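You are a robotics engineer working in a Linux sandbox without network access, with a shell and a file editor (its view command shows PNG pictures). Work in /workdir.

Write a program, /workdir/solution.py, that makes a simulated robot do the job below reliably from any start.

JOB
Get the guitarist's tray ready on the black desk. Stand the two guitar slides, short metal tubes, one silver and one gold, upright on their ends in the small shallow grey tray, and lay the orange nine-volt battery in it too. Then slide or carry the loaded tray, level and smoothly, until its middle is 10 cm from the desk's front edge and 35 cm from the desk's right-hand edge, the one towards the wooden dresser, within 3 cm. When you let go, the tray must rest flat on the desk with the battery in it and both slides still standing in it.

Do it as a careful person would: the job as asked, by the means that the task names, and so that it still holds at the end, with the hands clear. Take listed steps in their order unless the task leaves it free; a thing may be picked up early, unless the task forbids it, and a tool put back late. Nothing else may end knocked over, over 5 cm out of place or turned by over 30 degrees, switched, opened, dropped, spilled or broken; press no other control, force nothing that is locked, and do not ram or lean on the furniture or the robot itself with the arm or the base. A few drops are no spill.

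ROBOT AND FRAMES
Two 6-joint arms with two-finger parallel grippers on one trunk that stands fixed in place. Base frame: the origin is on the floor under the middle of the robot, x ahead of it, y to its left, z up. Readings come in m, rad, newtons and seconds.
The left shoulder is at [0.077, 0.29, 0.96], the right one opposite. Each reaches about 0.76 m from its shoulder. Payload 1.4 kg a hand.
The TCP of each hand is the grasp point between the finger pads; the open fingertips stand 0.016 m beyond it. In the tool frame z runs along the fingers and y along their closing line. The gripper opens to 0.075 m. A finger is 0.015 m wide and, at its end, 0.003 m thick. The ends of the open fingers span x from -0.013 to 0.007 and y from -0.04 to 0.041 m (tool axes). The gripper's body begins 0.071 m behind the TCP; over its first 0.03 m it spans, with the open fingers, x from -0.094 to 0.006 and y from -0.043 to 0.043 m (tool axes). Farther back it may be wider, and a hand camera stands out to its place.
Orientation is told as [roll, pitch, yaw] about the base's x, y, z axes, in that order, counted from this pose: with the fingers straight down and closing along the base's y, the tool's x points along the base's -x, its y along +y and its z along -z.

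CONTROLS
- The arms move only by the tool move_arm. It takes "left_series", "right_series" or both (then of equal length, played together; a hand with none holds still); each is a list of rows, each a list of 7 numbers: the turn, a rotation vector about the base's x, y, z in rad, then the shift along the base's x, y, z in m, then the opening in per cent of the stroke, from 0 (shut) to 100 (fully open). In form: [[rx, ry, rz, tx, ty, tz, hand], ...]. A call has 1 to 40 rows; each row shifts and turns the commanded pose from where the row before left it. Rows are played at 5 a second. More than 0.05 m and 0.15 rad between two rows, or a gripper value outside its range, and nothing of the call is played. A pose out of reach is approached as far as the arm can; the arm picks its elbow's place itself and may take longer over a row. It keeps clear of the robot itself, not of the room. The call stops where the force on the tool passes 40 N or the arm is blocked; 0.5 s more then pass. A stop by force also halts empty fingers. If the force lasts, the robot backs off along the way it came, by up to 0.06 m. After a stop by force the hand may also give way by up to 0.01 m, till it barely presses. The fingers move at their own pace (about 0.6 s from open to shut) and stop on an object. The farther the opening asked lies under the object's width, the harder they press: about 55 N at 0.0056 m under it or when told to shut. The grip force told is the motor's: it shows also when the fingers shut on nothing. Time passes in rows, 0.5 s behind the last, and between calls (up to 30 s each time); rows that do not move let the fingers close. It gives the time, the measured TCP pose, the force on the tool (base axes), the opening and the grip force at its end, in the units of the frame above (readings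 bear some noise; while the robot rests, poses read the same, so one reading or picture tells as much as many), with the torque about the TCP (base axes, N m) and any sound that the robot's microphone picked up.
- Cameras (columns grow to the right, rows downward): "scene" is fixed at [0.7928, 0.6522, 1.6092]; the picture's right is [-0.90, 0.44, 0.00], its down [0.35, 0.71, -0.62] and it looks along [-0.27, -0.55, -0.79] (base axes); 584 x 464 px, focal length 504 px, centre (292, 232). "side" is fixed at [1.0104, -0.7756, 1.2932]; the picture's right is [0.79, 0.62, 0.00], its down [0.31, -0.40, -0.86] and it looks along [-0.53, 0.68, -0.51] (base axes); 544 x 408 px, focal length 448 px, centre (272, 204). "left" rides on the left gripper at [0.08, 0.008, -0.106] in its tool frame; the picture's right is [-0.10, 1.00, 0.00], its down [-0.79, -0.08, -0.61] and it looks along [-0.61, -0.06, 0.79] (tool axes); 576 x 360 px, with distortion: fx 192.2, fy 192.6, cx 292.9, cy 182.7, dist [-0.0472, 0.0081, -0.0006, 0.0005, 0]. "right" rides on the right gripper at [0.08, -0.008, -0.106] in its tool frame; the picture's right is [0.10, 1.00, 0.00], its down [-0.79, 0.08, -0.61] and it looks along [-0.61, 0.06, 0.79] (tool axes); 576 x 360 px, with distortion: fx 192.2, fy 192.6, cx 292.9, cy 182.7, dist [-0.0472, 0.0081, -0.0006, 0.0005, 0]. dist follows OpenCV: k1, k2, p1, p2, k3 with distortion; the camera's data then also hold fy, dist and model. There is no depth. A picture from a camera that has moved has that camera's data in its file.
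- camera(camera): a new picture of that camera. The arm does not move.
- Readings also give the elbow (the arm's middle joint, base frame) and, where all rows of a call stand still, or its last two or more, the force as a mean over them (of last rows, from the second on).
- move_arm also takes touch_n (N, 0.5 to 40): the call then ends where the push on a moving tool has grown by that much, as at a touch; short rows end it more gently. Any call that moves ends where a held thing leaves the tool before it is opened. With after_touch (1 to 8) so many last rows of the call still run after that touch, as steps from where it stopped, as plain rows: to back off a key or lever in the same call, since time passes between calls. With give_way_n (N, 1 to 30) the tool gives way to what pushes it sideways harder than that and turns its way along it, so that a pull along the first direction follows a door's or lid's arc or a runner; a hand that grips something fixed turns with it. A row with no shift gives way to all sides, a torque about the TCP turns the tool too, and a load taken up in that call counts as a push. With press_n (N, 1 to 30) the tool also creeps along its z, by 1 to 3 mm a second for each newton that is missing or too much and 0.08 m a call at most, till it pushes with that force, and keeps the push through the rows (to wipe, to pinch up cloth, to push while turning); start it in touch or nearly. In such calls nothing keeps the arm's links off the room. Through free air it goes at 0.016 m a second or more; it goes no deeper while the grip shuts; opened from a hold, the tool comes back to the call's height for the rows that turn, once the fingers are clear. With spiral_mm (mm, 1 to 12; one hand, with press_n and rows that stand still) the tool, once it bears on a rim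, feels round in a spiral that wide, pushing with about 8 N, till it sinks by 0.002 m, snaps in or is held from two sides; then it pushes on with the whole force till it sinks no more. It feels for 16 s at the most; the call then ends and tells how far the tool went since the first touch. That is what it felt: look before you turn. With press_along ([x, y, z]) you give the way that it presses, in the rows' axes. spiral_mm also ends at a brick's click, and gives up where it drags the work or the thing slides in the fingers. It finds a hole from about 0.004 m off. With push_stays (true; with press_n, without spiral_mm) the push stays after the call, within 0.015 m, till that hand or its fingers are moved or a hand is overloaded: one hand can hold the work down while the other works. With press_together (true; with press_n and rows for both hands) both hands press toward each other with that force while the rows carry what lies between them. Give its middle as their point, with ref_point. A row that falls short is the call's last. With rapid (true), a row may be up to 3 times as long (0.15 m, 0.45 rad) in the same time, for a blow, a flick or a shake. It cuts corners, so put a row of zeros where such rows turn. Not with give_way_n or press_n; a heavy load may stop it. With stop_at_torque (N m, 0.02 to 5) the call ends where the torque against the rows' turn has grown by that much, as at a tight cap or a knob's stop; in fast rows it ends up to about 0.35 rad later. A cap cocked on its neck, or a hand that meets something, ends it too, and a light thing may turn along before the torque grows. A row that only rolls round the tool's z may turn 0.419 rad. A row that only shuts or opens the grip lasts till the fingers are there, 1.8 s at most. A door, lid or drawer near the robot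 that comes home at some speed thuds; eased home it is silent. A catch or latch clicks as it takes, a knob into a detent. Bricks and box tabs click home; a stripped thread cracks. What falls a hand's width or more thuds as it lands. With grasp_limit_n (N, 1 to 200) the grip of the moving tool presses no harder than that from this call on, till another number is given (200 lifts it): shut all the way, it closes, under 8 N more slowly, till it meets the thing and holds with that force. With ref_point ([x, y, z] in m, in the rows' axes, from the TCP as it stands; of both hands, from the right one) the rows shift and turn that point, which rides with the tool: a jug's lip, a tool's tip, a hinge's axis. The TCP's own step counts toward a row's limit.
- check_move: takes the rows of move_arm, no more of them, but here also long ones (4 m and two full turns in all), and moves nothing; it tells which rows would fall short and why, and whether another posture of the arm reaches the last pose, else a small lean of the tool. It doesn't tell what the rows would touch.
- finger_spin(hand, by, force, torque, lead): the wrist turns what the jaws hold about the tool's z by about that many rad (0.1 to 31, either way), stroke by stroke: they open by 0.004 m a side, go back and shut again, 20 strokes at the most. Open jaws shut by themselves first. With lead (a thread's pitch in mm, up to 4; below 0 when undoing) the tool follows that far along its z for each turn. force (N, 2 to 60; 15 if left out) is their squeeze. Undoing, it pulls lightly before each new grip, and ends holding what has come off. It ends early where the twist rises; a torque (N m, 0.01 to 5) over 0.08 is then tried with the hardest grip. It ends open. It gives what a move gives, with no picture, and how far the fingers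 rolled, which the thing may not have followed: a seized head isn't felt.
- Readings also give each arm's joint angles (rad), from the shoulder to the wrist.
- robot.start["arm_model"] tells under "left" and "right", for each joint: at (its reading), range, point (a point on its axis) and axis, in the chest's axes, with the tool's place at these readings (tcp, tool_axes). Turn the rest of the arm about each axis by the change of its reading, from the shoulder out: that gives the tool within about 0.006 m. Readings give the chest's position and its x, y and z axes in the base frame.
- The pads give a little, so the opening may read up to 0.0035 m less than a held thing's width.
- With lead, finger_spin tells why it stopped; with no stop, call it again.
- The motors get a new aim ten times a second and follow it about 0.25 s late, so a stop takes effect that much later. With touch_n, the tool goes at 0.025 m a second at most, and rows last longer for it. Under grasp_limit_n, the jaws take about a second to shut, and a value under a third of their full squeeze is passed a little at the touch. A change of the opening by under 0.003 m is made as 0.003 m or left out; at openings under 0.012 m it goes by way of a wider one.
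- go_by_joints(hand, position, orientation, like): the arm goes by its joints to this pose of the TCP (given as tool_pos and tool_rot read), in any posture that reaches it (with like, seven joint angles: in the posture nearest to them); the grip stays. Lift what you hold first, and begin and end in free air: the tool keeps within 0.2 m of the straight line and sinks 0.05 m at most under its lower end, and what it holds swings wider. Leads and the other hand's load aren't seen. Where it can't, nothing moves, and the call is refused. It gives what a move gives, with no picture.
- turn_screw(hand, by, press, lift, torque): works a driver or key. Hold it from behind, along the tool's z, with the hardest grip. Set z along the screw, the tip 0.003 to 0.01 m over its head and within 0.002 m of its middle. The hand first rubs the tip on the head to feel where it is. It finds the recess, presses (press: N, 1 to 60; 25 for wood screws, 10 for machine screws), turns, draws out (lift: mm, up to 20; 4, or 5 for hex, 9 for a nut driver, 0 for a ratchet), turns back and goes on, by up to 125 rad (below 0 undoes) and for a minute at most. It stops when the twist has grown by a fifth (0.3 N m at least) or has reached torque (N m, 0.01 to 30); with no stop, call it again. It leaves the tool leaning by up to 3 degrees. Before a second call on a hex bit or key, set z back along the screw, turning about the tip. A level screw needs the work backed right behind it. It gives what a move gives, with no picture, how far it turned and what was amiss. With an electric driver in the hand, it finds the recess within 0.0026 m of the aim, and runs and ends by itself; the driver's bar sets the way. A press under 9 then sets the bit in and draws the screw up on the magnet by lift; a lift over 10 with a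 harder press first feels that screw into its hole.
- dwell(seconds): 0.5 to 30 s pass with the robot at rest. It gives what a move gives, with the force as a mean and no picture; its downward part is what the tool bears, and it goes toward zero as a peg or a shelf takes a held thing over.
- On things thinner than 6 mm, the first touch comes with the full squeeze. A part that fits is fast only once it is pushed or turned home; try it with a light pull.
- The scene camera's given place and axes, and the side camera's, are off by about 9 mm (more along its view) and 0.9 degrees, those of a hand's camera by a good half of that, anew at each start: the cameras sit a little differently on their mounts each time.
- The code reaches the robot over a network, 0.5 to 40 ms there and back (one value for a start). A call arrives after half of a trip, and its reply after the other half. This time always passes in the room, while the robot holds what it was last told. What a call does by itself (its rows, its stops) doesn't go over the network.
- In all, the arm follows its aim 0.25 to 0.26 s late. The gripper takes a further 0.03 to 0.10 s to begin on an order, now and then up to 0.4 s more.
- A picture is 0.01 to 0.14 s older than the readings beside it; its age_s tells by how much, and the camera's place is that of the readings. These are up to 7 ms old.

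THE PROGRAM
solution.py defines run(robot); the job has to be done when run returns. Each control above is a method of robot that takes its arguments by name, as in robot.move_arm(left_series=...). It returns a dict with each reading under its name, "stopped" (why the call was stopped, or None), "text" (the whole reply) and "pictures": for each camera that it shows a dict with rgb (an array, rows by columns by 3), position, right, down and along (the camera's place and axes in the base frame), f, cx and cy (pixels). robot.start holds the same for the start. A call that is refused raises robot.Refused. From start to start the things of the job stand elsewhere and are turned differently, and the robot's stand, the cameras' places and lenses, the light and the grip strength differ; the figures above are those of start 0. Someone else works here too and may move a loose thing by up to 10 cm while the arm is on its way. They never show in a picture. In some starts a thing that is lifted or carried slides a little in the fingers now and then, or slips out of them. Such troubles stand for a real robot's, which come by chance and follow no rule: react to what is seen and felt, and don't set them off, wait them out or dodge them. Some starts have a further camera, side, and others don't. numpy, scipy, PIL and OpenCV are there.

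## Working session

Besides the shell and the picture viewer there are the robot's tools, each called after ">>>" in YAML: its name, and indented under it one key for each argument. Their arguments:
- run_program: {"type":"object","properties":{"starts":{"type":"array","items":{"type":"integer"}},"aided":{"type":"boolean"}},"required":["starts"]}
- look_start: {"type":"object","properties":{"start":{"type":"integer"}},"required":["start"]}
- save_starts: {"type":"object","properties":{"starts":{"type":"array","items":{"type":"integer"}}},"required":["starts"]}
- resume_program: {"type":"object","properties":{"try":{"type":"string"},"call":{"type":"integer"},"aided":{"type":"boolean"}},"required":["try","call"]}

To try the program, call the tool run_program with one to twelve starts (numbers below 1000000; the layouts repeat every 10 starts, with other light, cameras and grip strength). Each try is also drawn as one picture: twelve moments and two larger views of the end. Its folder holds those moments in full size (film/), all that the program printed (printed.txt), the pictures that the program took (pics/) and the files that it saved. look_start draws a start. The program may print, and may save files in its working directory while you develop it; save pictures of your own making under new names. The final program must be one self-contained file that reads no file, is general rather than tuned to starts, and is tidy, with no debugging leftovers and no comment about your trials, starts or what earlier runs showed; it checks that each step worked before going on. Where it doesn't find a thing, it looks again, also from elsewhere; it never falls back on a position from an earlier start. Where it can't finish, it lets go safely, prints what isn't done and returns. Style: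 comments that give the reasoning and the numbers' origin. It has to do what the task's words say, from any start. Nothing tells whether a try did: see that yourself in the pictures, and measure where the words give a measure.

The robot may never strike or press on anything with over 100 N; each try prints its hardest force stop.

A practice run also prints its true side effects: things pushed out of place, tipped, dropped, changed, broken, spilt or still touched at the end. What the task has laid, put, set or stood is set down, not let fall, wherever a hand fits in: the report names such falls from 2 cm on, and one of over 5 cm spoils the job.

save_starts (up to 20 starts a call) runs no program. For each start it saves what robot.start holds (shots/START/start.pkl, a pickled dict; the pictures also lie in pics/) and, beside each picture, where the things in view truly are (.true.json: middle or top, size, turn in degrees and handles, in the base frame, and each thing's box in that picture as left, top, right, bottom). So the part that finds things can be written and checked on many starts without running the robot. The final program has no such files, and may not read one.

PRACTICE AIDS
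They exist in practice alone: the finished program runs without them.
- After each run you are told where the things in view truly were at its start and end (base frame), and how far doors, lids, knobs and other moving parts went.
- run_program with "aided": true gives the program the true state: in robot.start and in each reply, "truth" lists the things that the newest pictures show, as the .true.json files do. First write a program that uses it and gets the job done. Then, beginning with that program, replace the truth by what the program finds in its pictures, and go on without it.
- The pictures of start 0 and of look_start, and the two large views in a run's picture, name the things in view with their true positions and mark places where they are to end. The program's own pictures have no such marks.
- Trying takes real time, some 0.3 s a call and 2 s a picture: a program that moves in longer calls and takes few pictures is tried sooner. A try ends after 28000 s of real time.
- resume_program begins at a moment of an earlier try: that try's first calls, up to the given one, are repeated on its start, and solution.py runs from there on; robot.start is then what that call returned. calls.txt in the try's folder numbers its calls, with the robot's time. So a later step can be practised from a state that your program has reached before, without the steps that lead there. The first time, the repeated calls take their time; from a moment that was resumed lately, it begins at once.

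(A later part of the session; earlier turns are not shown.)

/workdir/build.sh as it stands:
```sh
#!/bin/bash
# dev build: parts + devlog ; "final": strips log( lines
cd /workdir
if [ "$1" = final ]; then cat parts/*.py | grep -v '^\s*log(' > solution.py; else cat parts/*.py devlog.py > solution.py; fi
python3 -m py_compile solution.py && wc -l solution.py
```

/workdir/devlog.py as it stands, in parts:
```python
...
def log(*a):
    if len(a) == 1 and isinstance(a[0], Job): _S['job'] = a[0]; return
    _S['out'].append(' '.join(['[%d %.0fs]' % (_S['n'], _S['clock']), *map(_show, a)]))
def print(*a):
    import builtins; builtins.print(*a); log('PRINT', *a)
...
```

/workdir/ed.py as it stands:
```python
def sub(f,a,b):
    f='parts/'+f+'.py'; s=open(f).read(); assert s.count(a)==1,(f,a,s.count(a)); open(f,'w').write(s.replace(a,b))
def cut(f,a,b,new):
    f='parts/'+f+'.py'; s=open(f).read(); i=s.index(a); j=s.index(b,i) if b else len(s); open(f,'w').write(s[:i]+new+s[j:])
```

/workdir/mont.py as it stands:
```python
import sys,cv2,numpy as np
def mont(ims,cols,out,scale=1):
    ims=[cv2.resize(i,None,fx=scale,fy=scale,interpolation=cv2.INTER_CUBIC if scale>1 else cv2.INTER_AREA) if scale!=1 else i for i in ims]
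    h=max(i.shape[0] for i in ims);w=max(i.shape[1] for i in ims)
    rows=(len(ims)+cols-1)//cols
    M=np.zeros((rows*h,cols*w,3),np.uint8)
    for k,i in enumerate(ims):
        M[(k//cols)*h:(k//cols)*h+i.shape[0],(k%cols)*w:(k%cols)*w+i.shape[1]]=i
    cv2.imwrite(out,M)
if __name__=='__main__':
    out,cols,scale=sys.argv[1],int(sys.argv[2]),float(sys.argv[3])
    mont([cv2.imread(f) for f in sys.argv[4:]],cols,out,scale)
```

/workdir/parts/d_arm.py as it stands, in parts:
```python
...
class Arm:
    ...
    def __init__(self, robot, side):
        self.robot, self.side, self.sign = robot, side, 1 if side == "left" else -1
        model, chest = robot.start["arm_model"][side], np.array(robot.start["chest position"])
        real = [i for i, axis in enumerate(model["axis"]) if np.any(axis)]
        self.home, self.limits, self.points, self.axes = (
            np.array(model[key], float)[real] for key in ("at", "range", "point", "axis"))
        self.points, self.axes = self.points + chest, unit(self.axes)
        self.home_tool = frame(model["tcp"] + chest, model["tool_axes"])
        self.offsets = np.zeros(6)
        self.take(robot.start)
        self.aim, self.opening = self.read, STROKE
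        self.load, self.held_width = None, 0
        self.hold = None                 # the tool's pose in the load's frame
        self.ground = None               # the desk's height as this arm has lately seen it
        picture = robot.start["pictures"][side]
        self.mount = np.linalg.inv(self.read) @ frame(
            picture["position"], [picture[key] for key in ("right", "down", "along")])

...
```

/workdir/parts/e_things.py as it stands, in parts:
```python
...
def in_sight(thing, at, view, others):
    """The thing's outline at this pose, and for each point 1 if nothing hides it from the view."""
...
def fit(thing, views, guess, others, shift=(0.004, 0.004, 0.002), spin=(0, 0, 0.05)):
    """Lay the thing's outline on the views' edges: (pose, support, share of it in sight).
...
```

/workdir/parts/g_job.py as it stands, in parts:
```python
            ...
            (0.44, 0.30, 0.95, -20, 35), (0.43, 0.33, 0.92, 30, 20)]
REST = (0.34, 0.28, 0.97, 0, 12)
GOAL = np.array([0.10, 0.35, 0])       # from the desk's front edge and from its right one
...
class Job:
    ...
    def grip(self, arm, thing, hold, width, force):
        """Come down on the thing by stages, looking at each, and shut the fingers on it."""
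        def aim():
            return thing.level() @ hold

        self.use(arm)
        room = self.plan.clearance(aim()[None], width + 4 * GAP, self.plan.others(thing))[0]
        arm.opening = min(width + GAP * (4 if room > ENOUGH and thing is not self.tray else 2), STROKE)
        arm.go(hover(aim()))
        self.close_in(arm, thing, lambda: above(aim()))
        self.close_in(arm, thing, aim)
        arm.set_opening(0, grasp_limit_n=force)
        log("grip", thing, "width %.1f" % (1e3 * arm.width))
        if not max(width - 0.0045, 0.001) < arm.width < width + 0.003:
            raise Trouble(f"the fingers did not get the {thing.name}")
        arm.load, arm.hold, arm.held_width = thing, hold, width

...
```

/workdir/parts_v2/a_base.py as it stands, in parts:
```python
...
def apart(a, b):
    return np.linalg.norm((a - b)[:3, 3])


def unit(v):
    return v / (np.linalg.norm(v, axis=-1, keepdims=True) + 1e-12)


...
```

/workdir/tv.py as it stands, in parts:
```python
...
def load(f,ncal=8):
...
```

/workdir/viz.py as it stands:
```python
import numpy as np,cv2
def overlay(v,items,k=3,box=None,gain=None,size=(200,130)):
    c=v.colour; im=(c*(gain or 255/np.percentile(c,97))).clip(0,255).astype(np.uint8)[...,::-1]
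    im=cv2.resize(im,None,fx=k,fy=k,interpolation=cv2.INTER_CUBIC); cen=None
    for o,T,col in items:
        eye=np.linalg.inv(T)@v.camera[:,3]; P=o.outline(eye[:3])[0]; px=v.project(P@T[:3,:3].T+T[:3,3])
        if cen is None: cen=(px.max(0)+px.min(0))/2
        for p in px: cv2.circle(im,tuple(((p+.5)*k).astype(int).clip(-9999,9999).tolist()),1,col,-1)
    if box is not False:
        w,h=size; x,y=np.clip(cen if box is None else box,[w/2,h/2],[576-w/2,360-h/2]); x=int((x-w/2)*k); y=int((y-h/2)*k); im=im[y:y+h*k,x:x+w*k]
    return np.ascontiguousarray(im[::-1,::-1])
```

```bash
cd /workdir && python3 - <<'E'
import pickle
S,L=pickle.load(open('runs/014_start113/log.pkl','rb'))
for h in('left','right'): print(S['arm_model'][h]['range'])
for n in (209,210,211,212,213,226,241,242,243):
    name,k,r=L[n-1]; print(n,name,r['text'][:700].replace('\n',' | '));print()
E
python3 tr.py 014_start113 205 226 j
```

```text
[[-2.58309, 3.01942], [-1.53589, 2.05949], [0.0, 0.0], [0.03491, 3.05433], [-1.53589, 1.53589], [0.03491, 3.10669], [-2.05949, 2.05949]]
[[-2.58309, 3.01942], [-1.53589, 2.05949], [0.0, 0.0], [0.03491, 3.05433], [-1.53589, 1.53589], [0.03491, 3.10669], [-2.05949, 2.05949]]
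209 move_arm clock: 306.9 | left_tool_pos: [0.3421, 0.2776, 0.9724] | left_tool_rot: [0.005, -0.225, 0.01] | left_force: [2.7, -0.5, 1.5] | left_moment: [0.02, -0.04, 0.06] | left_width: 0.075 | left_grip_force: 0.1 | left_joint angles: [0.08, 0.002, 0.0, 1.84, 1.077, 1.597, 0.089] | left_elbow: [0.08, 0.2978, 1.2239] | right_tool_pos: [0.3401, -0.2802, 0.9759] | right_tool_rot: [0.022, -0.277, -0.014] | right_force: [1.4, -0.2, -0.3] | right_moment: [-0.02, -0.02, -0.04] | right_width: 0.075 | right_grip_force: 0.0 | right_joint angles: [0.058, -0.056, 0.0, 1.885, 1.035, 1.567, 0.07] | right_elbow: [0.0649, -0.2999, 1.2239] | left joints allow a turn about the tool's z of: [2.269, -2.094] | chest position: [0.0002, -0.0001, 0.9602] | chest 

210 move_arm clock: 311.6 | left_tool_pos: [0.3422, 0.279, 0.9723] | left_tool_rot: [0.011, -0.225, 0.014] | left_force: [2.7, 0.4, 1.3] | left_moment: [0.05, -0.08, 0.06] | left_width: 0.075 | left_grip_force: 0.0 | left_joint angles: [0.079, 0.002, 0.0, 1.841, 1.077, 1.6, 0.091] | left_elbow: [0.08, 0.2978, 1.2239] | right_tool_pos: [0.4354, 0.1436, 0.8974] | right_tool_rot: [0.119, -0.836, -0.106] | right_force: [-0.8, -2.9, 1.3] | right_moment: [0.0, 0.04, 0.03] | right_width: 0.0129 | right_grip_force: 0.1 | right_joint angles: [0.997, 0.888, 0.0, 1.019, 0.653, 2.22, 0.848] | right_elbow: [0.182, -0.111, 1.1271] | right hand out of reach, approached as far as the arm can: row 21 (row 21: the arm would meet the other arm; short by 0.

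211 move_arm clock: 314.5 | left_tool_pos: [0.3421, 0.279, 0.9723] | left_tool_rot: [0.011, -0.225, 0.014] | left_force: [2.8, -0.1, 1.3] | left_moment: [0.0, -0.06, 0.04] | left_width: 0.075 | left_grip_force: 0.0 | left_joint angles: [0.079, 0.0, 0.0, 1.841, 1.077, 1.6, 0.091] | left_elbow: [0.08, 0.2978, 1.2239] | right_tool_pos: [0.4834, 0.1392, 0.8417] | right_tool_rot: [0.087, -0.871, -0.103] | right_force: [-5.2, -7.2, 0.2] | right_moment: [0.06, -0.02, -0.04] | right_width: 0.0129 | right_grip_force: 0.1 | right_joint angles: [0.93, 1.065, 0.0, 0.932, 0.518, 2.225, 0.773] | right_elbow: [0.2099, -0.099, 1.0879] | right joints allow a turn about the tool's z of: [1.222, 0.0] | chest position: [0.0002, -0.0001, 0.9602] | chest axes: [[

212 move_arm clock: 316.1 | left_tool_pos: [0.3421, 0.279, 0.9723] | left_tool_rot: [0.011, -0.225, 0.014] | left_force: [3.1, -0.2, 0.6] | left_moment: [0.05, -0.04, 0.05] | left_width: 0.075 | left_grip_force: 0.1 | left_joint angles: [0.079, 0.0, 0.0, 1.841, 1.077, 1.6, 0.089] | left_elbow: [0.08, 0.2978, 1.2239] | right_tool_pos: [0.4737, 0.1423, 0.8315] | right_tool_rot: [0.068, -0.834, -0.064] | right_force: [-2.4, -4.1, -0.3] | right_moment: [-0.04, 0.0, 0.02] | right_width: 0.0129 | right_grip_force: 0.1 | right_joint angles: [0.939, 1.075, 0.0, 0.93, 0.539, 2.197, 0.773] | right_elbow: [0.2091, -0.0959, 1.0851] | right joints allow a turn about the tool's z of: [1.222, 0.0] | chest position: [0.0002, -0.0001, 0.9602] | chest axes: [

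213 move_arm clock: 317.6 | left_tool_pos: [0.342, 0.279, 0.9722] | left_tool_rot: [0.011, -0.225, 0.014] | left_force: [2.3, -1.0, 0.8] | left_moment: [0.07, -0.04, 0.06] | left_width: 0.075 | left_grip_force: 0.1 | left_joint angles: [0.079, 0.0, 0.0, 1.841, 1.077, 1.6, 0.089] | left_elbow: [0.08, 0.2978, 1.2239] | right_tool_pos: [0.4718, 0.1457, 0.8346] | right_tool_rot: [0.07, -0.838, -0.059] | right_force: [2.9, 5.1, 1.9] | right_moment: [-0.04, 0.12, -0.04] | right_width: 0.0129 | right_grip_force: 0.1 | right_joint angles: [0.946, 1.077, 0.0, 0.915, 0.55, 2.203, 0.775] | right_elbow: [0.2079, -0.095, 1.0851] | right joints allow a turn about the tool's z of: [1.222, 0.0] | chest position: [0.0002, -0.0001, 0.9602] | chest axes: [[1.0

226 move_arm clock: 332.9 | left_tool_pos: [0.3415, 0.279, 0.9721] | left_tool_rot: [0.009, -0.223, 0.014] | left_force: [2.1, -0.1, 0.8] | left_moment: [0.05, -0.03, 0.06] | left_width: 0.075 | left_grip_force: 0.1 | left_joint angles: [0.077, 0.0, 0.0, 1.843, 1.077, 1.6, 0.089] | left_elbow: [0.08, 0.2978, 1.2239] | right_tool_pos: [0.4747, 0.1331, 0.817] | right_tool_rot: [-0.014, -0.794, 0.014] | right_force: [-6.7, -10.9, 0.1] | right_moment: [0.07, -0.08, 0.01] | right_width: 0.0129 | right_grip_force: 0.0 | right_joint angles: [0.925, 1.119, 0.0, 0.883, 0.595, 2.18, 0.742] | right_elbow: [0.2149, -0.0938, 1.075] | right joints allow a turn about the tool's z of: [1.222, -0.349] | chest position: [0.0002, -0.0001, 0.9602] | chest axes:

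241 move_arm clock: 351.3 | left_tool_pos: [0.3408, 0.2793, 0.9719] | left_tool_rot: [0.009, -0.223, 0.014] | left_force: [2.1, 0.2, 0.7] | left_moment: [0.1, -0.03, 0.08] | left_width: 0.075 | left_grip_force: 0.0 | left_joint angles: [0.077, -0.002, 0.0, 1.845, 1.077, 1.6, 0.089] | left_elbow: [0.0788, 0.2981, 1.2239] | right_tool_pos: [0.4772, 0.1393, 0.8257] | right_tool_rot: [0.016, -0.834, -0.035] | right_force: [4.1, 5.5, -1.2] | right_moment: [0.0, 0.01, -0.01] | right_width: 0.0129 | right_grip_force: 0.0 | right_joint angles: [0.937, 1.121, 0.0, 0.86, 0.592, 2.218, 0.77] | right_elbow: [0.2128, -0.092, 1.0751] | right hand out of reach, approached as far as the arm can: row 1 (row 1: the arm would meet the other arm; short by 0

242 move_arm clock: 353.2 | left_tool_pos: [0.3408, 0.2793, 0.9719] | left_tool_rot: [0.009, -0.223, 0.014] | left_force: [2.7, -0.3, 0.2] | left_moment: [0.04, -0.03, 0.05] | left_width: 0.075 | left_grip_force: 0.1 | left_joint angles: [0.077, -0.002, 0.0, 1.845, 1.077, 1.6, 0.089] | left_elbow: [0.0788, 0.2981, 1.2239] | right_tool_pos: [0.481, 0.137, 0.7832] | right_tool_rot: [0.007, -0.828, -0.019] | right_force: [-10.8, -11.5, 10.9] | right_moment: [0.03, 0.04, 0.05] | right_width: 0.0126 | right_grip_force: 0.0 | right_joint angles: [0.927, 1.185, 0.0, 0.902, 0.483, 2.206, 0.752] | right_elbow: [0.2188, -0.0881, 1.0591] | right joints allow a turn about the tool's z of: [1.222, -2.793] | chest position: [-0.0, -0.0002, 0.9602] | chest

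243 move_arm clock: 355.1 | left_tool_pos: [0.3407, 0.2793, 0.9719] | left_tool_rot: [0.009, -0.223, 0.014] | left_force: [2.1, -0.1, 0.9] | left_moment: [0.06, -0.04, 0.06] | left_width: 0.075 | left_grip_force: 0.1 | left_joint angles: [0.077, -0.002, 0.0, 1.845, 1.077, 1.6, 0.089] | left_elbow: [0.0788, 0.2981, 1.2239] | right_tool_pos: [0.4816, 0.1367, 0.7869] | right_tool_rot: [0.018, -0.827, -0.03] | right_force: [1.8, 4.1, -0.6] | right_moment: [-0.01, -0.04, -0.03] | right_width: 0.0129 | right_grip_force: 0.1 | right_joint angles: [0.925, 1.175, 0.0, 0.911, 0.482, 2.203, 0.754] | right_elbow: [0.2188, -0.09, 1.062] | right joints allow a turn about the tool's z of: [1.222, -2.793] | chest position: [0.0002, -0.0001, 0.9602] | chest 

205 l 7 tool [521. 236. 823.] y6 l8 cmd-read [ 1.  1. 10.] reach 50 F [ 1.  0. -2.] ('ttery', [520.0, 238.0, 772.0], 0) [0.13, 0.9, 1.13, 0.97, 1.61, 0.23]
206 l 5 tool [475. 231. 882.] y6 l9 cmd-read [-4.  0.  6.] reach 76 F [ 4. -1. -1.] ('slide', [496.0, 196.0, 789.0], 0) [0.15, 0.64, 1.34, 1.0, 1.61, 0.26]
207 l 1 tool [474. 231. 882.] y6 l8 cmd-read [-2.  0.  6.] reach 76 F [ 2.  0. -1.] ('slide', [496.0, 196.0, 789.0], 0) [0.15, 0.64, 1.35, 1.01, 1.61, 0.25]
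209 l 10 tool [343. 278. 972.] y0 l13 cmd-read [-5.  3.  1.] reach 91 F [ 3. -0.  2.] ('slide', [496.0, 196.0, 789.0], 0) [0.08, 0.0, 1.84, 1.08, 1.6, 0.09]
210 r 24 tool [443. 134. 886.] y-1 l46 cmd-read [  2.  21. -10.] reach 38 F [-1. -3.  1.] ('slide', [496.0, 196.0, 789.0], 0) [1.0, 0.89, 1.02, 0.65, 2.22, 0.85]
211 r 12 tool [490. 130. 830.] y-1 l48 cmd-read [ 6. 18. -8.] reach 30 F [-5. -7.  0.] ('slide', [526.0, 178.0, 789.0], 0) [0.93, 1.06, 0.93, 0.52, 2.23, 0.77]
212 r 5 tool [480. 133. 820.] y1 l46 cmd-read [ 2. 22. -8.] reach 30 F [-2. -4. -0.] ('slide', [526.0, 178.0, 789.0], 0) [0.94, 1.08, 0.93, 0.54, 2.2, 0.77]
213 r 4 tool [478. 136. 823.] y1 l46 cmd-read [  0.  19. -12.] reach 29 F [3. 5. 2.] ('slide', [496.0, 196.0, 789.0], 0) [0.95, 1.08, 0.92, 0.55, 2.2, 0.77]
214 r 4 tool [474. 132. 815.] y2 l46 cmd-read [ 3. 23. -3.] reach 31 F [ -6. -10.   0.] ('slide', [496.0, 196.0, 789.0], 0) [0.95, 1.08, 0.94, 0.54, 2.21, 0.78]
216 r 6 tool [493. 131. 824.] y1 l47 cmd-read [ 7. 18. -8.] reach 24 F [ -9. -13.   0.] ('slide', [526.0, 178.0, 789.0], 0) [0.93, 1.11, 0.85, 0.57, 2.22, 0.76]
217 r 5 tool [488. 135. 822.] y2 l46 cmd-read [  2.  21. -11.] reach 23 F [ 2.  2. -1.] ('slide', [526.0, 178.0, 789.0], 0) [0.93, 1.11, 0.85, 0.57, 2.2, 0.76]
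218 r 4 tool [485. 136. 820.] y1 l46 cmd-read [ 2. 22. -7.] reach 23 F [ -6. -10.   0.] ('slide', [526.0, 178.0, 789.0], 0) [0.94, 1.12, 0.85, 0.58, 2.2, 0.77]
219 r 4 tool [484. 136. 819.] y2 l46 cmd-read [ 2. 21. -7.] reach 23 F [ 3.  3. -1.] ('slide', [526.0, 178.0, 789.0], 0) [0.94, 1.12, 0.84, 0.59, 2.21, 0.76]
221 r 5 tool [481. 135. 812.] y2 l46 cmd-read [ 5. 24.  1.] reach 24 F [-2. -5. -1.] ('slide', [526.0, 178.0, 789.0], 0) [0.94, 1.13, 0.86, 0.57, 2.21, 0.77]
222 r 5 tool [481. 136. 816.] y1 l46 cmd-read [ 5. 24. -3.] reach 23 F [-3. -8.  0.] ('slide', [526.0, 178.0, 789.0], 0) [0.95, 1.12, 0.85, 0.59, 2.22, 0.79]
223 r 5 tool [481. 132. 814.] y2 l46 cmd-read [ 5. 26. -1.] reach 24 F [-3. -5.  1.] ('slide', [526.0, 178.0, 789.0], 0) [0.94, 1.12, 0.86, 0.59, 2.22, 0.78]
224 r 5 tool [480. 133. 816.] y2 l46 cmd-read [ 5. 26. -2.] reach 25 F [-2. -5. -1.] ('slide', [526.0, 178.0, 789.0], 0) [0.95, 1.12, 0.87, 0.59, 2.22, 0.78]
226 r 5 tool [481. 123. 806.] y5 l44 cmd-read [ 7. 24. -1.] reach 26 F [ -7. -11.   0.] ('slide', [526.0, 178.0, 789.0], 0) [0.93, 1.12, 0.88, 0.59, 2.18, 0.74]
```

```bash
cd /workdir && python3 - <<'E'
import pickle,glob,collections,re
# any replies mentioning self clearance in all runs
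c=collections.Counter()
mx=[]
for d in sorted(glob.glob('runs/01*_start*')):
    try:S,L=pickle.load(open(d+'/log.pkl','rb'))
    except Exception as e: continue
    m={'left':0,'right':0}
    for name,k,r in L:
        if name!='move_arm': continue
        t=r['text'].split('\n')[0]
        c[re.sub(r'[-\d.]+','#',t)[:200]]+=1
        for h in m: m[h]=max(m[h],r[h+'_joint angles'][0])
    mx.append((d[5:],round(m['left'],2),round(m['right'],2)))
for k,v in c.most_common(20): print(v,k)
print(mx)
E
```

```text
3836 clock: #
[('010_start0', 0.74, 0.64), ('010_start11', 0.83, 0.7), ('010_start14', 0.65, 0.79), ('010_start5', 0.85, 0.64), ('011_start10', 0.74, 0.64), ('011_start12', 0.88, 0.77), ('011_start13', 0.64, 0.64), ('011_start15', 0.87, 0.64), ('011_start16', 0.79, 0.68), ('011_start17', 0.84, 0.73), ('011_start18', 0.88, 0.72), ('011_start19', 0.8, 0.7), ('012_start100', 0.76, 0.64), ('012_start101', 0.85, 0.7), ('012_start102', 0.81, 0.76), ('012_start103', 0.64, 0.78), ('012_start104', 0.66, 0.8), ('012_start105', 0.87, 0.64), ('012_start106', 0.78, 0.68), ('012_start107', 0.82, 0.73), ('012_start108', 0.92, 0.72), ('012_start109', 0.8, 0.96), ('013_start101', 0.85, 0.7), ('013_start106', 0.79, 0.68), ('013_start109', 0.8, 0.7), ('013_start110', 0.74, 0.64), ('013_start116', 0.81, 0.68), ('013_start126', 0.81, 0.69), ('014_start112', 0.86, 0.77), ('014_start113', 0.63, 1.0), ('014_start123', 0.64, 0.65), ('014_start133', 0.64, 0.64)]
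```

```bash
cd /workdir && python3 - <<'E'
import pickle,glob,collections,re
for d in sorted(glob.glob('runs/01*_start*')):
    try:S,L=pickle.load(open(d+'/log.pkl','rb'))
    except Exception as e: continue
    c=collections.Counter()
    for n,(name,k,r) in enumerate(L,1):
        if name!='move_arm': continue
        for l in r['text'].split('\n'):
            if 'out of reach' in l or 'short' in l:
                c[re.sub(r'[-\d.]+','#',l)[:140]]+=1
                if c[re.sub(r'[-\d.]+','#',l)[:140]]==1: print(d[5:],n,l[:260],r['left_joint angles'][0],r['right_joint angles'][0],r['left_tool_pos'],r['right_tool_pos'])
E
python3 - <<'E'
import pickle
S,L=pickle.load(open('/workdir/runs/014_start113/log.pkl','rb'))
print(L[209][2].keys()); print(L[209][2]['text'])
E
```

```text
012_start109 168 right hand out of reach, approached as far as the arm can: row 1 (row 1: the arm would meet the other arm; short by 0.005 m and 0.017 rad) 0.061 0.925 [0.3404, 0.2794, 0.9723] [0.473, 0.1913, 0.8346]
014_start113 210 right hand out of reach, approached as far as the arm can: row 21 (row 21: the arm would meet the other arm; short by 0.003 m and 0.0 rad) 0.079 0.997 [0.3422, 0.279, 0.9723] [0.4354, 0.1436, 0.8974]
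dict_keys(['stopped', 'text', 'clock', 'left_tool_pos', 'left_tool_rot', 'left_force', 'left_moment', 'left_width', 'left_grip_force', 'left_joint angles', 'left_elbow', 'right_tool_pos', 'right_tool_rot', 'right_force', 'right_moment', 'right_width', 'right_grip_force', 'right_joint angles', 'right_elbow', 'right hand out of reach, approached as far as the arm can', "right joints allow a turn about the tool's z of", 'chest position', 'chest axes', 'truth', 'pictures'])
clock: 311.6
left_tool_pos: [0.3422, 0.279, 0.9723]
left_tool_rot: [0.011, -0.225, 0.014]
left_force: [2.7, 0.4, 1.3]
left_moment: [0.05, -0.08, 0.06]
left_width: 0.075
left_grip_force: 0.0
left_joint angles: [0.079, 0.002, 0.0, 1.841, 1.077, 1.6, 0.091]
left_elbow: [0.08, 0.2978, 1.2239]
right_tool_pos: [0.4354, 0.1436, 0.8974]
right_tool_rot: [0.119, -0.836, -0.106]
right_force: [-0.8, -2.9, 1.3]
right_moment: [0.0, 0.04, 0.03]
right_width: 0.0129
right_grip_force: 0.1
right_joint angles: [0.997, 0.888, 0.0, 1.019, 0.653, 2.22, 0.848]
right_elbow: [0.182, -0.111, 1.1271]
right hand out of reach, approached as far as the arm can: row 21 (row 21: the arm would meet the other arm; short by 0.003 m and 0.0 rad)
right joints allow a turn about the tool's z of: [1.222, 0.0]
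chest position: [0.0002, -0.0001, 0.9602]
chest axes: [[1.0, 0.0, 0.0], [0.0, 1.0, 0.0], [0.0, 0.0, 1.0]]
```

View /workdir/start0/pics/000_scene.png

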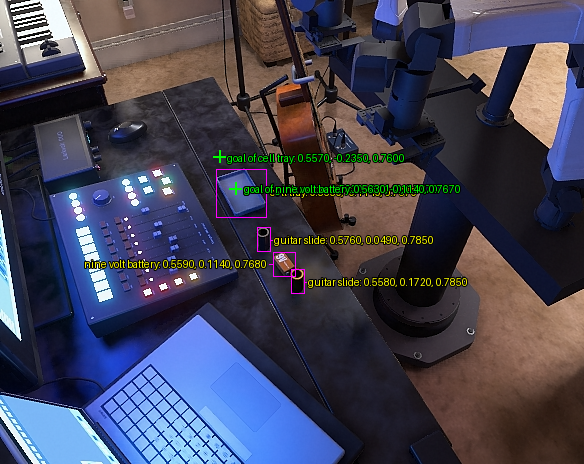

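```bash
cd /workdir && cat runs/01[0-4]*/dev.txt | grep -o "grip [a-z]*.*width [0-9.]*" | awk '{n=$2; sub(/\(.*/,"",n); print n, $NF}' | sort | uniq -c | awk '{printf "%s %s x%s; ", $2,$3,$1}'; echo; python3 - <<'E'
import glob,json
for d in sorted(glob.glob('shots/*'))[:20]:
    seen={}
    for f in glob.glob(d+'/pics/*.true.json'):
        T=json.load(open(f)); T=T if isinstance(T,list) else T.get('things',T)
        for t in T:
            seen[t['name']]=t
    print(d,{k:(v.get('centre') or v.get('top')) for k,v in seen.items() if 'desk' in k or 'guitar'==k or 'tray' in k})
print(list(seen))
E
```

```text
battery 25.2 x7; battery 25.3 x16; battery 25.4 x5; battery 25.5 x9; battery 25.6 x2; battery 28.3 x1; battery 47.3 x1; slide 23.4 x1; slide 23.6 x2; slide 23.7 x7; slide 23.8 x16; slide 23.9 x3; slide 24.0 x8; slide 24.1 x10; slide 24.2 x9; slide 24.3 x8; slide 24.4 x3; slide 24.5 x1; tray 2.0 x1; tray 2.1 x1; tray 2.2 x5; tray 2.3 x2; tray 2.4 x8; tray 2.5 x3; tray 2.6 x6; tray 2.7 x4; tray 2.8 x1; 
shots/0 {'cell tray': [0.563, -0.114, 0.767], 'desk top': [0.545, -0.015, 0.76]}
shots/1 {'cell tray': [0.518, -0.138, 0.767], 'desk top': [0.495, -0.065, 0.76], 'desk pull-out board': [0.64, -0.05, 0.717]}
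shots/10 {'cell tray': [0.563, -0.114, 0.767], 'desk top': [0.545, -0.015, 0.76]}
shots/11 {'cell tray': [0.518, -0.138, 0.767], 'desk top': [0.495, -0.065, 0.76]}
shots/12 {'cell tray': [0.513, -0.18, 0.767], 'desk top': [0.495, -0.065, 0.76], 'desk pull-out board': [0.64, -0.05, 0.717]}
shots/13 {'cell tray': [0.555, -0.005, 0.767], 'desk top': [0.545, -0.015, 0.76]}
shots/14 {'cell tray': [0.508, -0.004, 0.767], 'desk top': [0.495, -0.015, 0.76], 'desk pull-out board': [0.64, 0.0, 0.717]}
shots/15 {'cell tray': [0.495, -0.135, 0.767], 'desk top': [0.495, -0.115, 0.76], 'desk pull-out board': [0.64, -0.1, 0.717]}
shots/16 {'cell tray': [0.511, -0.131, 0.767], 'desk top': [0.495, -0.015, 0.76], 'desk pull-out board': [0.64, 0.0, 0.717]}
shots/17 {'cell tray': [0.5, -0.184, 0.767], 'desk top': [0.495, -0.065, 0.76], 'desk pull-out board': [0.64, -0.05, 0.717]}
shots/18 {'cell tray': [0.525, -0.183, 0.767], 'desk top': [0.495, -0.115, 0.76], 'desk pull-out board': [0.64, -0.1, 0.717]}
shots/19 {'cell tray': [0.516, -0.131, 0.767], 'desk top': [0.495, -0.015, 0.76], 'desk pull-out board': [0.64, 0.0, 0.717]}
shots/2 {'cell tray': [0.513, -0.18, 0.767], 'desk top': [0.495, -0.065, 0.76], 'desk pull-out board': [0.64, -0.05, 0.717]}
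shots/3 {'cell tray': [0.555, -0.005, 0.767], 'desk top': [0.545, -0.015, 0.76]}
shots/4 {'cell tray': [0.508, -0.004, 0.767], 'desk top': [0.495, -0.015, 0.76], 'desk pull-out board': [0.64, 0.0, 0.717]}
shots/5 {'cell tray': [0.495, -0.135, 0.767], 'desk top': [0.495, -0.115, 0.76], 'desk pull-out board': [0.64, -0.1, 0.717]}
shots/6 {'cell tray': [0.511, -0.131, 0.767], 'desk top': [0.495, -0.015, 0.76], 'desk pull-out board': [0.64, 0.0, 0.717]}
shots/7 {'cell tray': [0.5, -0.184, 0.767], 'desk top': [0.495, -0.065, 0.76]}
shots/8 {'cell tray': [0.525, -0.183, 0.767], 'desk top': [0.495, -0.115, 0.76]}
shots/9 {'cell tray': [0.516, -0.131, 0.767], 'desk top': [0.495, -0.015, 0.76]}
['guitar slide', 'cell tray', 'nine volt battery', 'desk top', 'acoustic guitar low e tuning peg', 'click fader', 'fader controller play button', 'acoustic guitar a string tuning peg', 'fader controller rewind button', 'fader controller new button', 'fader controller record button', 'acoustic guitar d string tuning peg', 'fader controller loop button', 'fader controller stop button', 'vocal fader']
```

View /workdir/start0/pics/000_side.png

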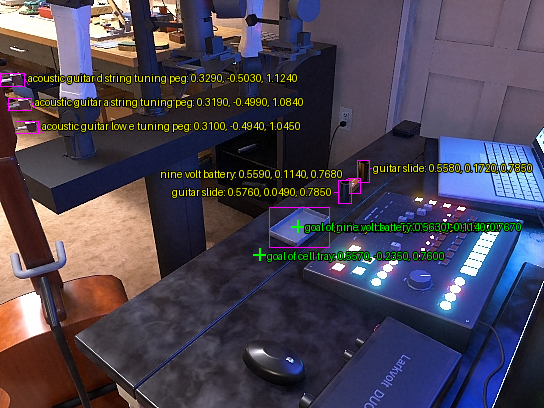

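```bash
cd /workdir && cp -r parts parts_v3 && python3 - <<'E'
from ed import *
sub('g_job','REST = (0.34, 0.28, 0.97, 0, 12)','REST = (0.34, 0.33, 0.97, 0, 12)')
sub('d_arm','''        self.points, self.axes = self.points + chest, unit(self.axes)
''','''        self.points, self.axes = self.points + chest, unit(self.axes)
        self.limits[0, 1] = 1.07         # swung farther in, it would meet the other arm at its rest
''')
sub('g_job','''        if not max(width - 0.0045, 0.001) < arm.width < width + 0.003:
''','''        # The pads only give, so a wider reading means that the tray's wall is caught as well.
        if not max(width - 0.0045, 0.001) < arm.width < width + 0.001:
''')
E
./build.sh; python3 t7.py "range(10)" 2>&1 | tail -45 | cut -c1-200
```

```text
1320 solution.py
0 [('s', [576, 49]), ('t', [563, -114]), ('s', [558, 172]), ('b', [559, 114])]
   s r w25 8.0 > y36 l43 7.6 [-39. -12.] 4 ;   s l w25 8.0 > y-42 l48 7.4 [-21.  15.] 7 ;   b l w26 6.5 > y-36 l43 8.0 [21. -0.] 4 ;   pinch right y0 l23 [61.2 19.1] 1 clear 7.9
   4s
1 [('s', [507, 71]), ('t', [518, -138]), ('s', [503, 128]), ('b', [500, 299])]
   s r w25 8.0 > y42 l33 7.6 [-39. -12.] 4 ;   s l w25 8.0 > y-42 l48 7.5 [-21.  15.] 4 ;   b l w26 7.5 > y-36 l38 7.2 [21. -0.] 4 ;   pinch right y0 l18 [61.2 -5.5] 1 clear 9.9
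   4s
2 [('s', [507, 50]), ('t', [513, -180]), ('s', [498, 122]), ('b', [473, 306])]
   s r w25 8.0 > y48 l28 7.6 [-39. -12.] 3 ;   s r w25 8.0 > y-30 l38 6.7 [-21.  15.] 4 ;   b l w26 6.3 > y-36 l43 7.1 [21. -0.] 4 ;   pinch right y0 l13 [61.2 -6.2] 1 clear 10.5
   4s
3 [('s', [555, 94]), ('t', [555, -5]), ('s', [560, 214]), ('b', [541, 277])]
   s l w25 8.0 > y-36 l38 7.5 [-36. -12.] 3 ;   s l w25 8.0 > y-30 l33 7.0 [-18.  15.] 4 ;   b l w26 7.7 > y-30 l28 7.2 [24. -0.] 4 ;   pinch right y0 l48 [-61.2  21.9] 1 clear 9.0
   4s
4 [('s', [505, 93]), ('t', [508, -4]), ('s', [503, 160]), ('b', [487, 214])]
   s l w25 8.0 > y-48 l33 7.8 [-39. -12.] 3 ;   s l w25 8.0 > y-36 l23 7.4 [-21.  15.] 3 ;   b l w26 8.0 > y-12 l18 7.8 [27. -0.] 4 ;   pinch right y0 l38 [ 61.2 -11.1] 1 clear 9.6
   5s
5 [('s', [511, -9]), ('t', [495, -135]), ('s', [512, 99]), ('b', [501, 213])]
   s r w25 8.0 > y48 l23 7.7 [-39. -12.] 3 ;   s l w25 8.0 > y-42 l43 7.5 [-21.  15.] 4 ;   b l w26 8.0 > y-24 l38 7.7 [24. -0.] 4 ;   pinch right y0 l13 [61.2 -6.2] 1 clear 10.8
   4s
6 [('s', [521, 82]), ('t', [511, -131]), ('s', [506, 157]), ('b', [443, 262])]
   s r w25 7.3 > y42 l33 7.6 [-39. -12.] 3 ;   s l w25 8.0 > y-42 l43 7.5 [-21.  15.] 4 ;   b l w26 7.1 > y-24 l38 7.7 [24. -0.] 4 ;   pinch right y0 l18 [61.2 -5.5] 1 clear 10.4
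   4s
7 [('s', [502, -3]), ('t', [500, -184]), ('s', [495, 75]), ('b', [436, 310])]
   s r w25 7.3 > y54 l18 7.7 [-39. -12.] 4 ;   s r w25 7.6 > y-30 l28 7.1 [-21.  15.] 4 ;   b l w26 6.3 > y-36 l43 7.6 [21. -0.] 4 ;   pinch right y0 l8 [61.2 -6.9] 1 clear 11.0
   4s
8 [('s', [514, -3]), ('t', [525, -183]), ('s', [508, 90]), ('b', [444, 239])]
   s r w25 8.0 > y48 l23 7.7 [-39. -12.] 4 ;   s r w25 7.8 > y-30 l33 6.9 [-21.  15.] 4 ;   b l w26 7.8 > y-42 l48 8.0 [21. -0.] 4 ;   pinch right y0 l13 [61.2 -6.2] 1 clear 8.8
   4s
9 [('s', [500, 53]), ('t', [516, -131]), ('s', [505, 144]), ('b', [470, 252])]
   s r w25 8.0 > y48 l28 7.6 [-39. -12.] 4 ;   s l w25 8.0 > y-42 l43 7.5 [-21.  15.] 3 ;   b l w26 7.0 > y-24 l38 7.7 [24. -0.] 4 ;   pinch right y0 l18 [61.2 -5.5] 1 clear 10.4
   4s
```

```bash
cd /workdir && cat tv.py show.py ev.py; python3 - <<'E'
import pickle
L=pickle.load(open('runs/014_start123/looks.pkl','rb'))
print([(n,s[0]) for n,s,_ in L if n>120][:60])
E
```

```text
import pickle,glob,sys,time,os
for f in sorted(glob.glob('parts/*.py')): exec(open(f).read())
np.set_printoptions(suppress=True,linewidth=200,precision=1)
class Rb: pass
def load(f,ncal=8):
    S,log=pickle.load(open(f,'rb')); rb=Rb(); rb.start=S
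    arms={h:Arm(rb,h) for h in('left','right')}; V={h:[] for h in arms}
    for idx,(n,k,r) in enumerate(log):
        if n in('move_arm','dwell'):
            for a in arms.values(): a.take(r)
        elif n=='camera' and k['camera'] in arms:
            v=View(arms[k['camera']],r['pictures'][k['camera']]); v.n=idx+1; v.truth=r.get('truth'); v.rgb=r['pictures'][k['camera']]['rgb']; V[k['camera']].append(v)
    c=f.replace('log.pkl','cal.pkl')
    if not os.path.exists(c):
        for h,a in arms.items():
            if len(V[h])>=ncal: fit_mount(a,V[h][:ncal]); fit_joints(a,V[h][:ncal])
        pickle.dump({h:(a.mount,a.offsets) for h,a in arms.items()},open(c,'wb'))
    for h,(m,o) in pickle.load(open(c,'rb')).items(): arms[h].mount,arms[h].offsets=m,o
    return arms,V,S
KIND={'guitar slide':Slide,'cell tray':Tray,'nine volt battery':Battery}
def things(truth):
    out=[]
    for t in truth:
        if t['name'] in KIND: o=KIND[t['name']](); o.pose=pose(t['centre'],turn_z(np.radians(t['yaw']))); o.tilt=t['tilt']; out.append(o)
    return out
log=lambda *a:None
# python3 show.py RUN n1 n2 ... : looks with fitted outlines (green) and truth (red)
from tv import *
from viz import overlay
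from mont import mont
d=glob.glob(f'runs/{sys.argv[1]}*')[0]; arms,V,S=load(d+'/log.pkl'); L={n:t for n,_,t in pickle.load(open(d+'/looks.pkl','rb'))}
views={v.n:v for h in V for v in V[h]}; K={'slide':Slide,'tray':Tray,'battery':Battery}; ims=[]
ns=[n for a in sys.argv[2:] for n in ([int(a)] if ':' not in a else [n for n in sorted(views) if int(a.split(':')[0])<=n<=int(a.split(':')[1])])]
for n in ns:
    v=views[n]; items=[(K[k](),p,(0,0,255) if lost else (0,255,0)) for k,p,lost in L.get(n,[]) if p is not None]
    im=overlay(v,items,2,box=(290,135),size=(310,210)); cv2.putText(im,str(n),(5,20),0,.7,(0,255,255),2); ims.append(im)
mont(ims,3,'tmp/m.png')
# events of runs: stops, prints, true slips, true moves of things not held, final offsets
from scipy.optimize import linear_sum_assignment as lsa
import pickle, sys, glob, numpy as np
from scipy.spatial.transform import Rotation as R
NAMES=('guitar slide','nine volt battery','cell tray')
for d in [d for a in sys.argv[1:] for d in sorted(glob.glob(f'runs/{a}*'))]:
    start, log = pickle.load(open(d+'/log.pkl','rb')); out=[]
    T=[dict(t,centre=np.array(t['centre'])) for t in start.get('truth') or [] if t['name'] in NAMES]; held=None; ref={}
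    ref=[t['centre'] for t in T]; h=None
    for n,(name,k,r) in enumerate(log,1):
        if r.get('stopped'): out.append(f"{n} STOP {r['stopped'][:70]}")
        if name=='camera': continue
        side='left' if 'left_series' in k else 'right'; p=np.array(r[side+'_tool_pos'])
        N=[dict(t,centre=np.array(t['centre'])) for t in r.get('truth') or [] if t['name'] in NAMES]
        if N:
            C=np.array([[np.linalg.norm(o['centre']-t['centre'])**.5+9*(o['name']!=t['name']) for o in T] for t in N]).reshape(len(N),-1)
            if held is not None: C[:,held]=[np.linalg.norm(p-t['centre'])**.5*.5+9*(T[held]['name']!=t['name']) for t in N]
            I,J=lsa(C); done=set()
            for i,j in zip(I,J):
                if C[i,j]<5: T[j].update(N[i]); done.add(i)
            for i in set(range(len(N)))-done: T.append(N[i]); ref.append(N[i]['centre'])
        if not T: continue
        if 'grasp_limit_n' in k:
            held=min([i for i,t in enumerate(T) if (t['name']=='cell tray')==(r[side+'_width']<.006)],key=lambda i:np.linalg.norm(T[i]['centre']-p)); h=(T[held]['centre']-p)[2]
        elif held is not None and k[side+'_series'][-1][6]>0: ref=[t['centre'] for t in T]; held=None
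        elif held is not None:
            e=(T[held]['centre']-p)[2]-h
            if abs(e)>.007 or T[held]['tilt']>6: out.append(f"{n} held {T[held]['name'][-7:]} dz {1e3*e:.0f} tilt {T[held]['tilt']} z {T[held]['centre'][2]} w {1e3*r[side+'_width']:.1f}"); h+=e
        if held is not None and T[held]['name']=='cell tray': continue
        for i,t in enumerate(T):
            if i!=held and np.linalg.norm(t['centre']-ref[i])>.004: out.append(f"{n} moved {t['name'][-7:]} {(1e3*(t['centre']-ref[i])).round()} tilt {t['tilt']}"); ref[i]=t['centre']
    out+=[l.strip().replace('PRINT','>') for l in open(d+'/dev.txt') if 'PRINT' in l and 'cpu' not in l and 'Done' not in l]
    print(d[5:],len(log),'; '.join(out))
[(126, 'l'), (130, 'r'), (132, 'r'), (134, 'r'), (141, 'r'), (143, 'r'), (145, 'r'), (147, 'r'), (149, 'r'), (151, 'r'), (153, 'r'), (155, 'r'), (157, 'r'), (160, 'l'), (162, 'l'), (164, 'l'), (166, 'l'), (168, 'l'), (170, 'l'), (172, 'l'), (174, 'l'), (177, 'r'), (179, 'r'), (181, 'r'), (183, 'r'), (185, 'r'), (187, 'r'), (189, 'r'), (191, 'r'), (194, 'l'), (196, 'l'), (198, 'l'), (200, 'l'), (202, 'l'), (204, 'l'), (206, 'l'), (208, 'l'), (211, 'r'), (213, 'r'), (215, 'r'), (217, 'r'), (219, 'r'), (221, 'r'), (223, 'r'), (225, 'r'), (228, 'l'), (230, 'l'), (232, 'l'), (234, 'l'), (236, 'l'), (238, 'l'), (240, 'l'), (242, 'l'), (245, 'r'), (247, 'r'), (249, 'r'), (251, 'r'), (253, 'r'), (255, 'r'), (257, 'r')]
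```

```bash
cd /workdir && python3 show.py 014_start123 126 141 143 145 147 153 155 177 187
```

```text
(no output)
```

View /workdir/tmp/m.png

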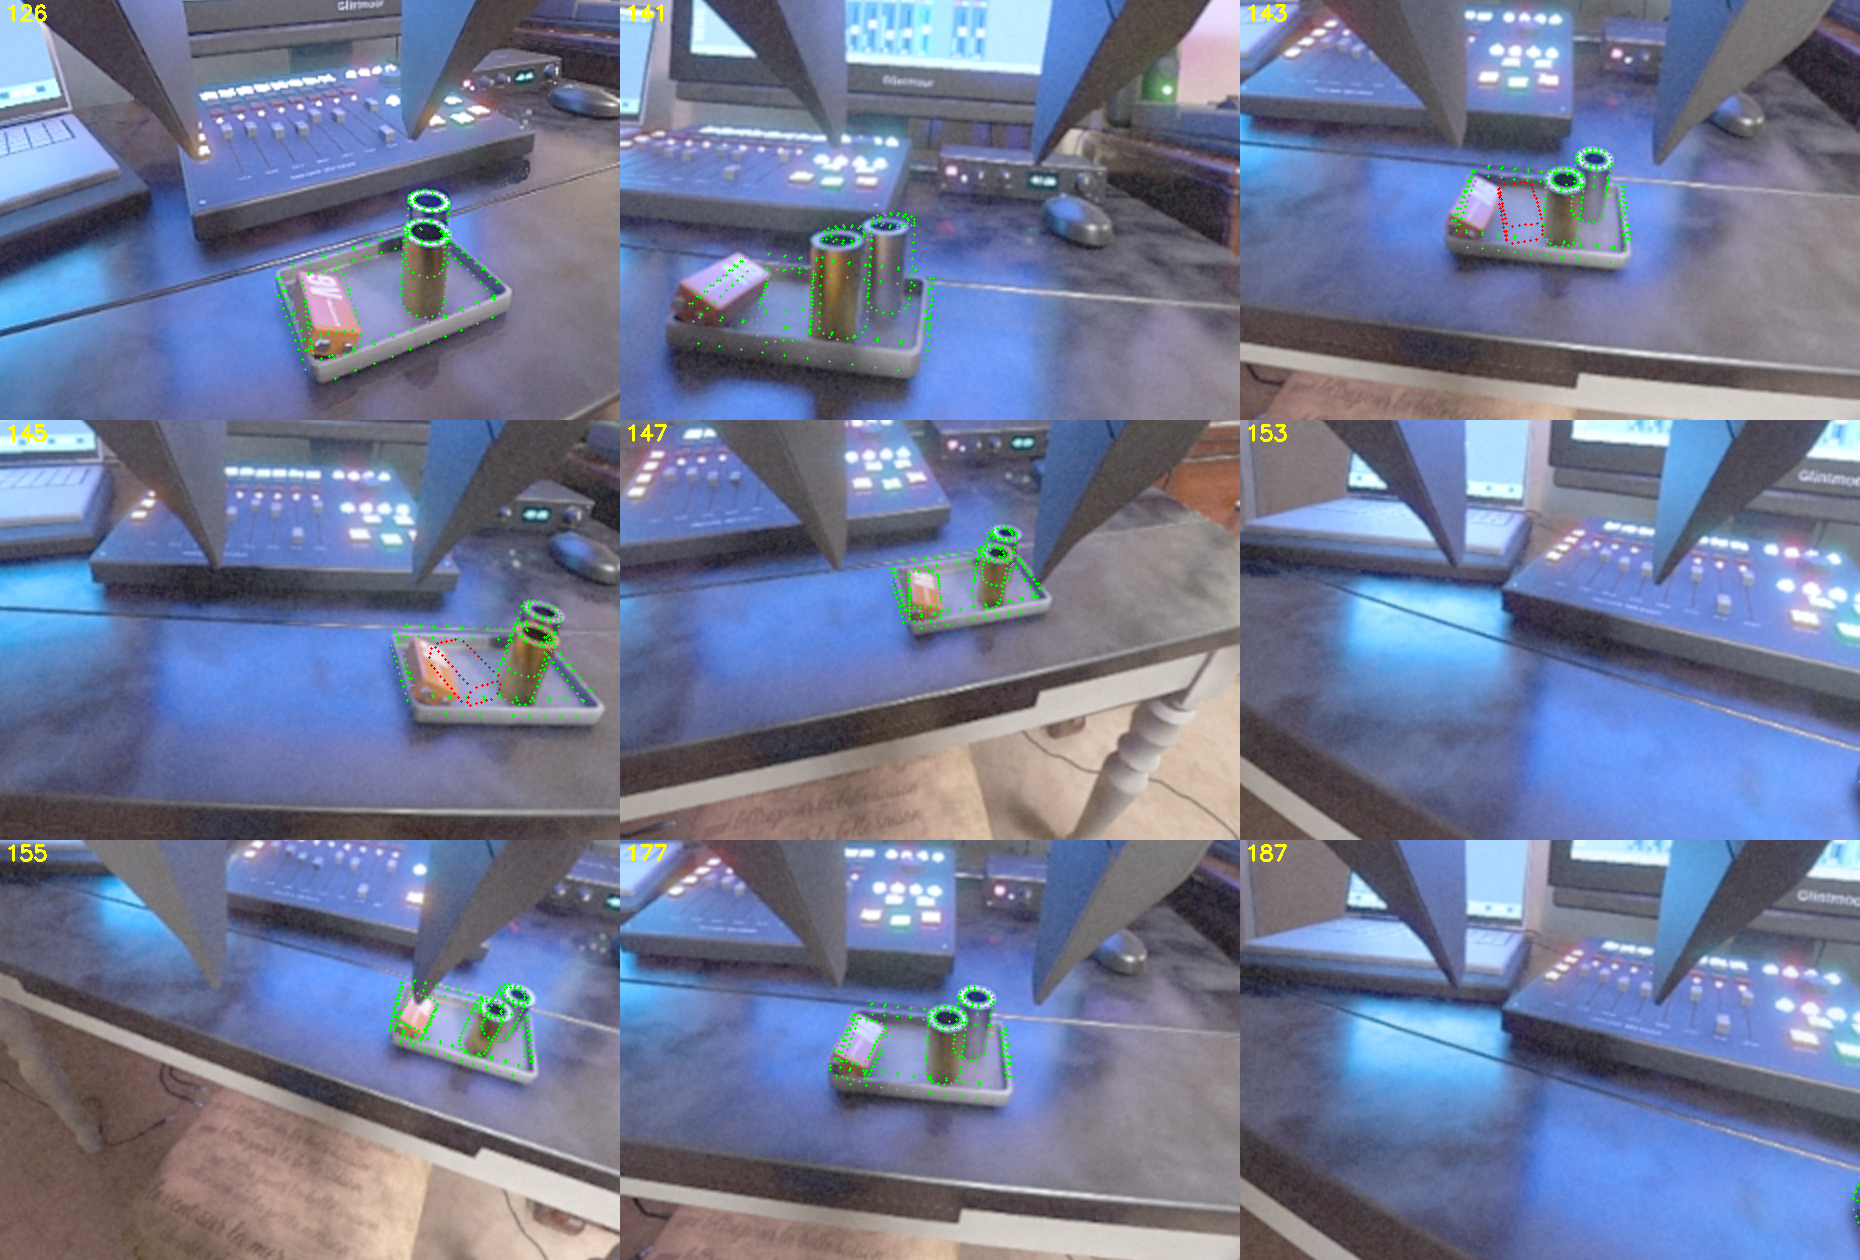

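```bash
cd /workdir && cat > t24.py <<'E'
from tv import *
d=glob.glob('runs/014_start123*')[0]; arms,V,S=load(d+'/log.pkl'); L={n:t for n,_,t in pickle.load(open(d+'/looks.pkl','rb'))}
views={v.n:v for h in V for v in V[h]}; K={'slide':Slide,'tray':Tray,'battery':Battery}
for n in (141,143,145,147,177):
    v=views[n]; T=[]
    for k,p,lost in L[n]: t=K[k](); t.pose=p; t.lost=lost; T.append(t)
    tray=T[0]; print(n,[t.lost for t in T],in_sight(tray,tray.pose,v,T[1:])[1].mean(),apart(tray.pose,v.camera),fit(tray,[v],tray.pose,T[1:])[1:])
E
python3 t24.py; sed -n '/\[141 /,/\[147 /p' runs/014_start123/dev.txt
```

```text
141 [False, False, False, False] 0.85 0.24975889482411717 (np.float32(0.6219494), np.float32(0.825))
143 [False, False, False, True] 0.8666667 0.3016683184970625 (np.float32(0.83382356), np.float32(0.85833335))
145 [False, False, False, True] 0.8666667 0.32427168858603816 (np.float32(0.9403586), np.float32(0.85833335))
147 [False, False, False, False] 0.73519695 0.3558989470933012 (np.float32(0.69396657), np.float32(0.73359376))
177 [False, False, False, False] 0.64166665 0.303342266946358 (np.float32(0.94488126), np.float32(0.65))
[141 214s] see tray(557 -234 761|90) err(5 -4 -6) tilt 0 0.72 0.69
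[141 214s] find tray(557 -234 761|90) err(5 -4 -6) tilt 0 False 0.87 1
[141 214s] see battery(551 -193 765|-12) err(11 -9 -13) tilt 22 0.44 0.80
[141 214s] find battery(552 -216 762|18) err(12 -32 -16) tilt 22 True 0.89 1
[143 218s] see slide(538 -247 782|-36) err(0 -1 -7) tilt 0 1.01 0.93
[143 218s] see slide(564 -267 782|-36) err(-1 -1 -7) tilt 0 1.05 0.83
[143 218s] see battery(552 -216 762|18) err(12 -32 -16) tilt 22 0.36 0.81
[143 218s] find battery(552 -216 762|18) err(12 -32 -16) tilt 22 False 0.80 1
[145 220s] find battery?(552 -216 762|18) err(12 -32 -16) tilt 22 False 0.80 1
[147 223s] find battery(547 -193 764|168) err(7 -9 -14) tilt 22 True 0.88 1
```

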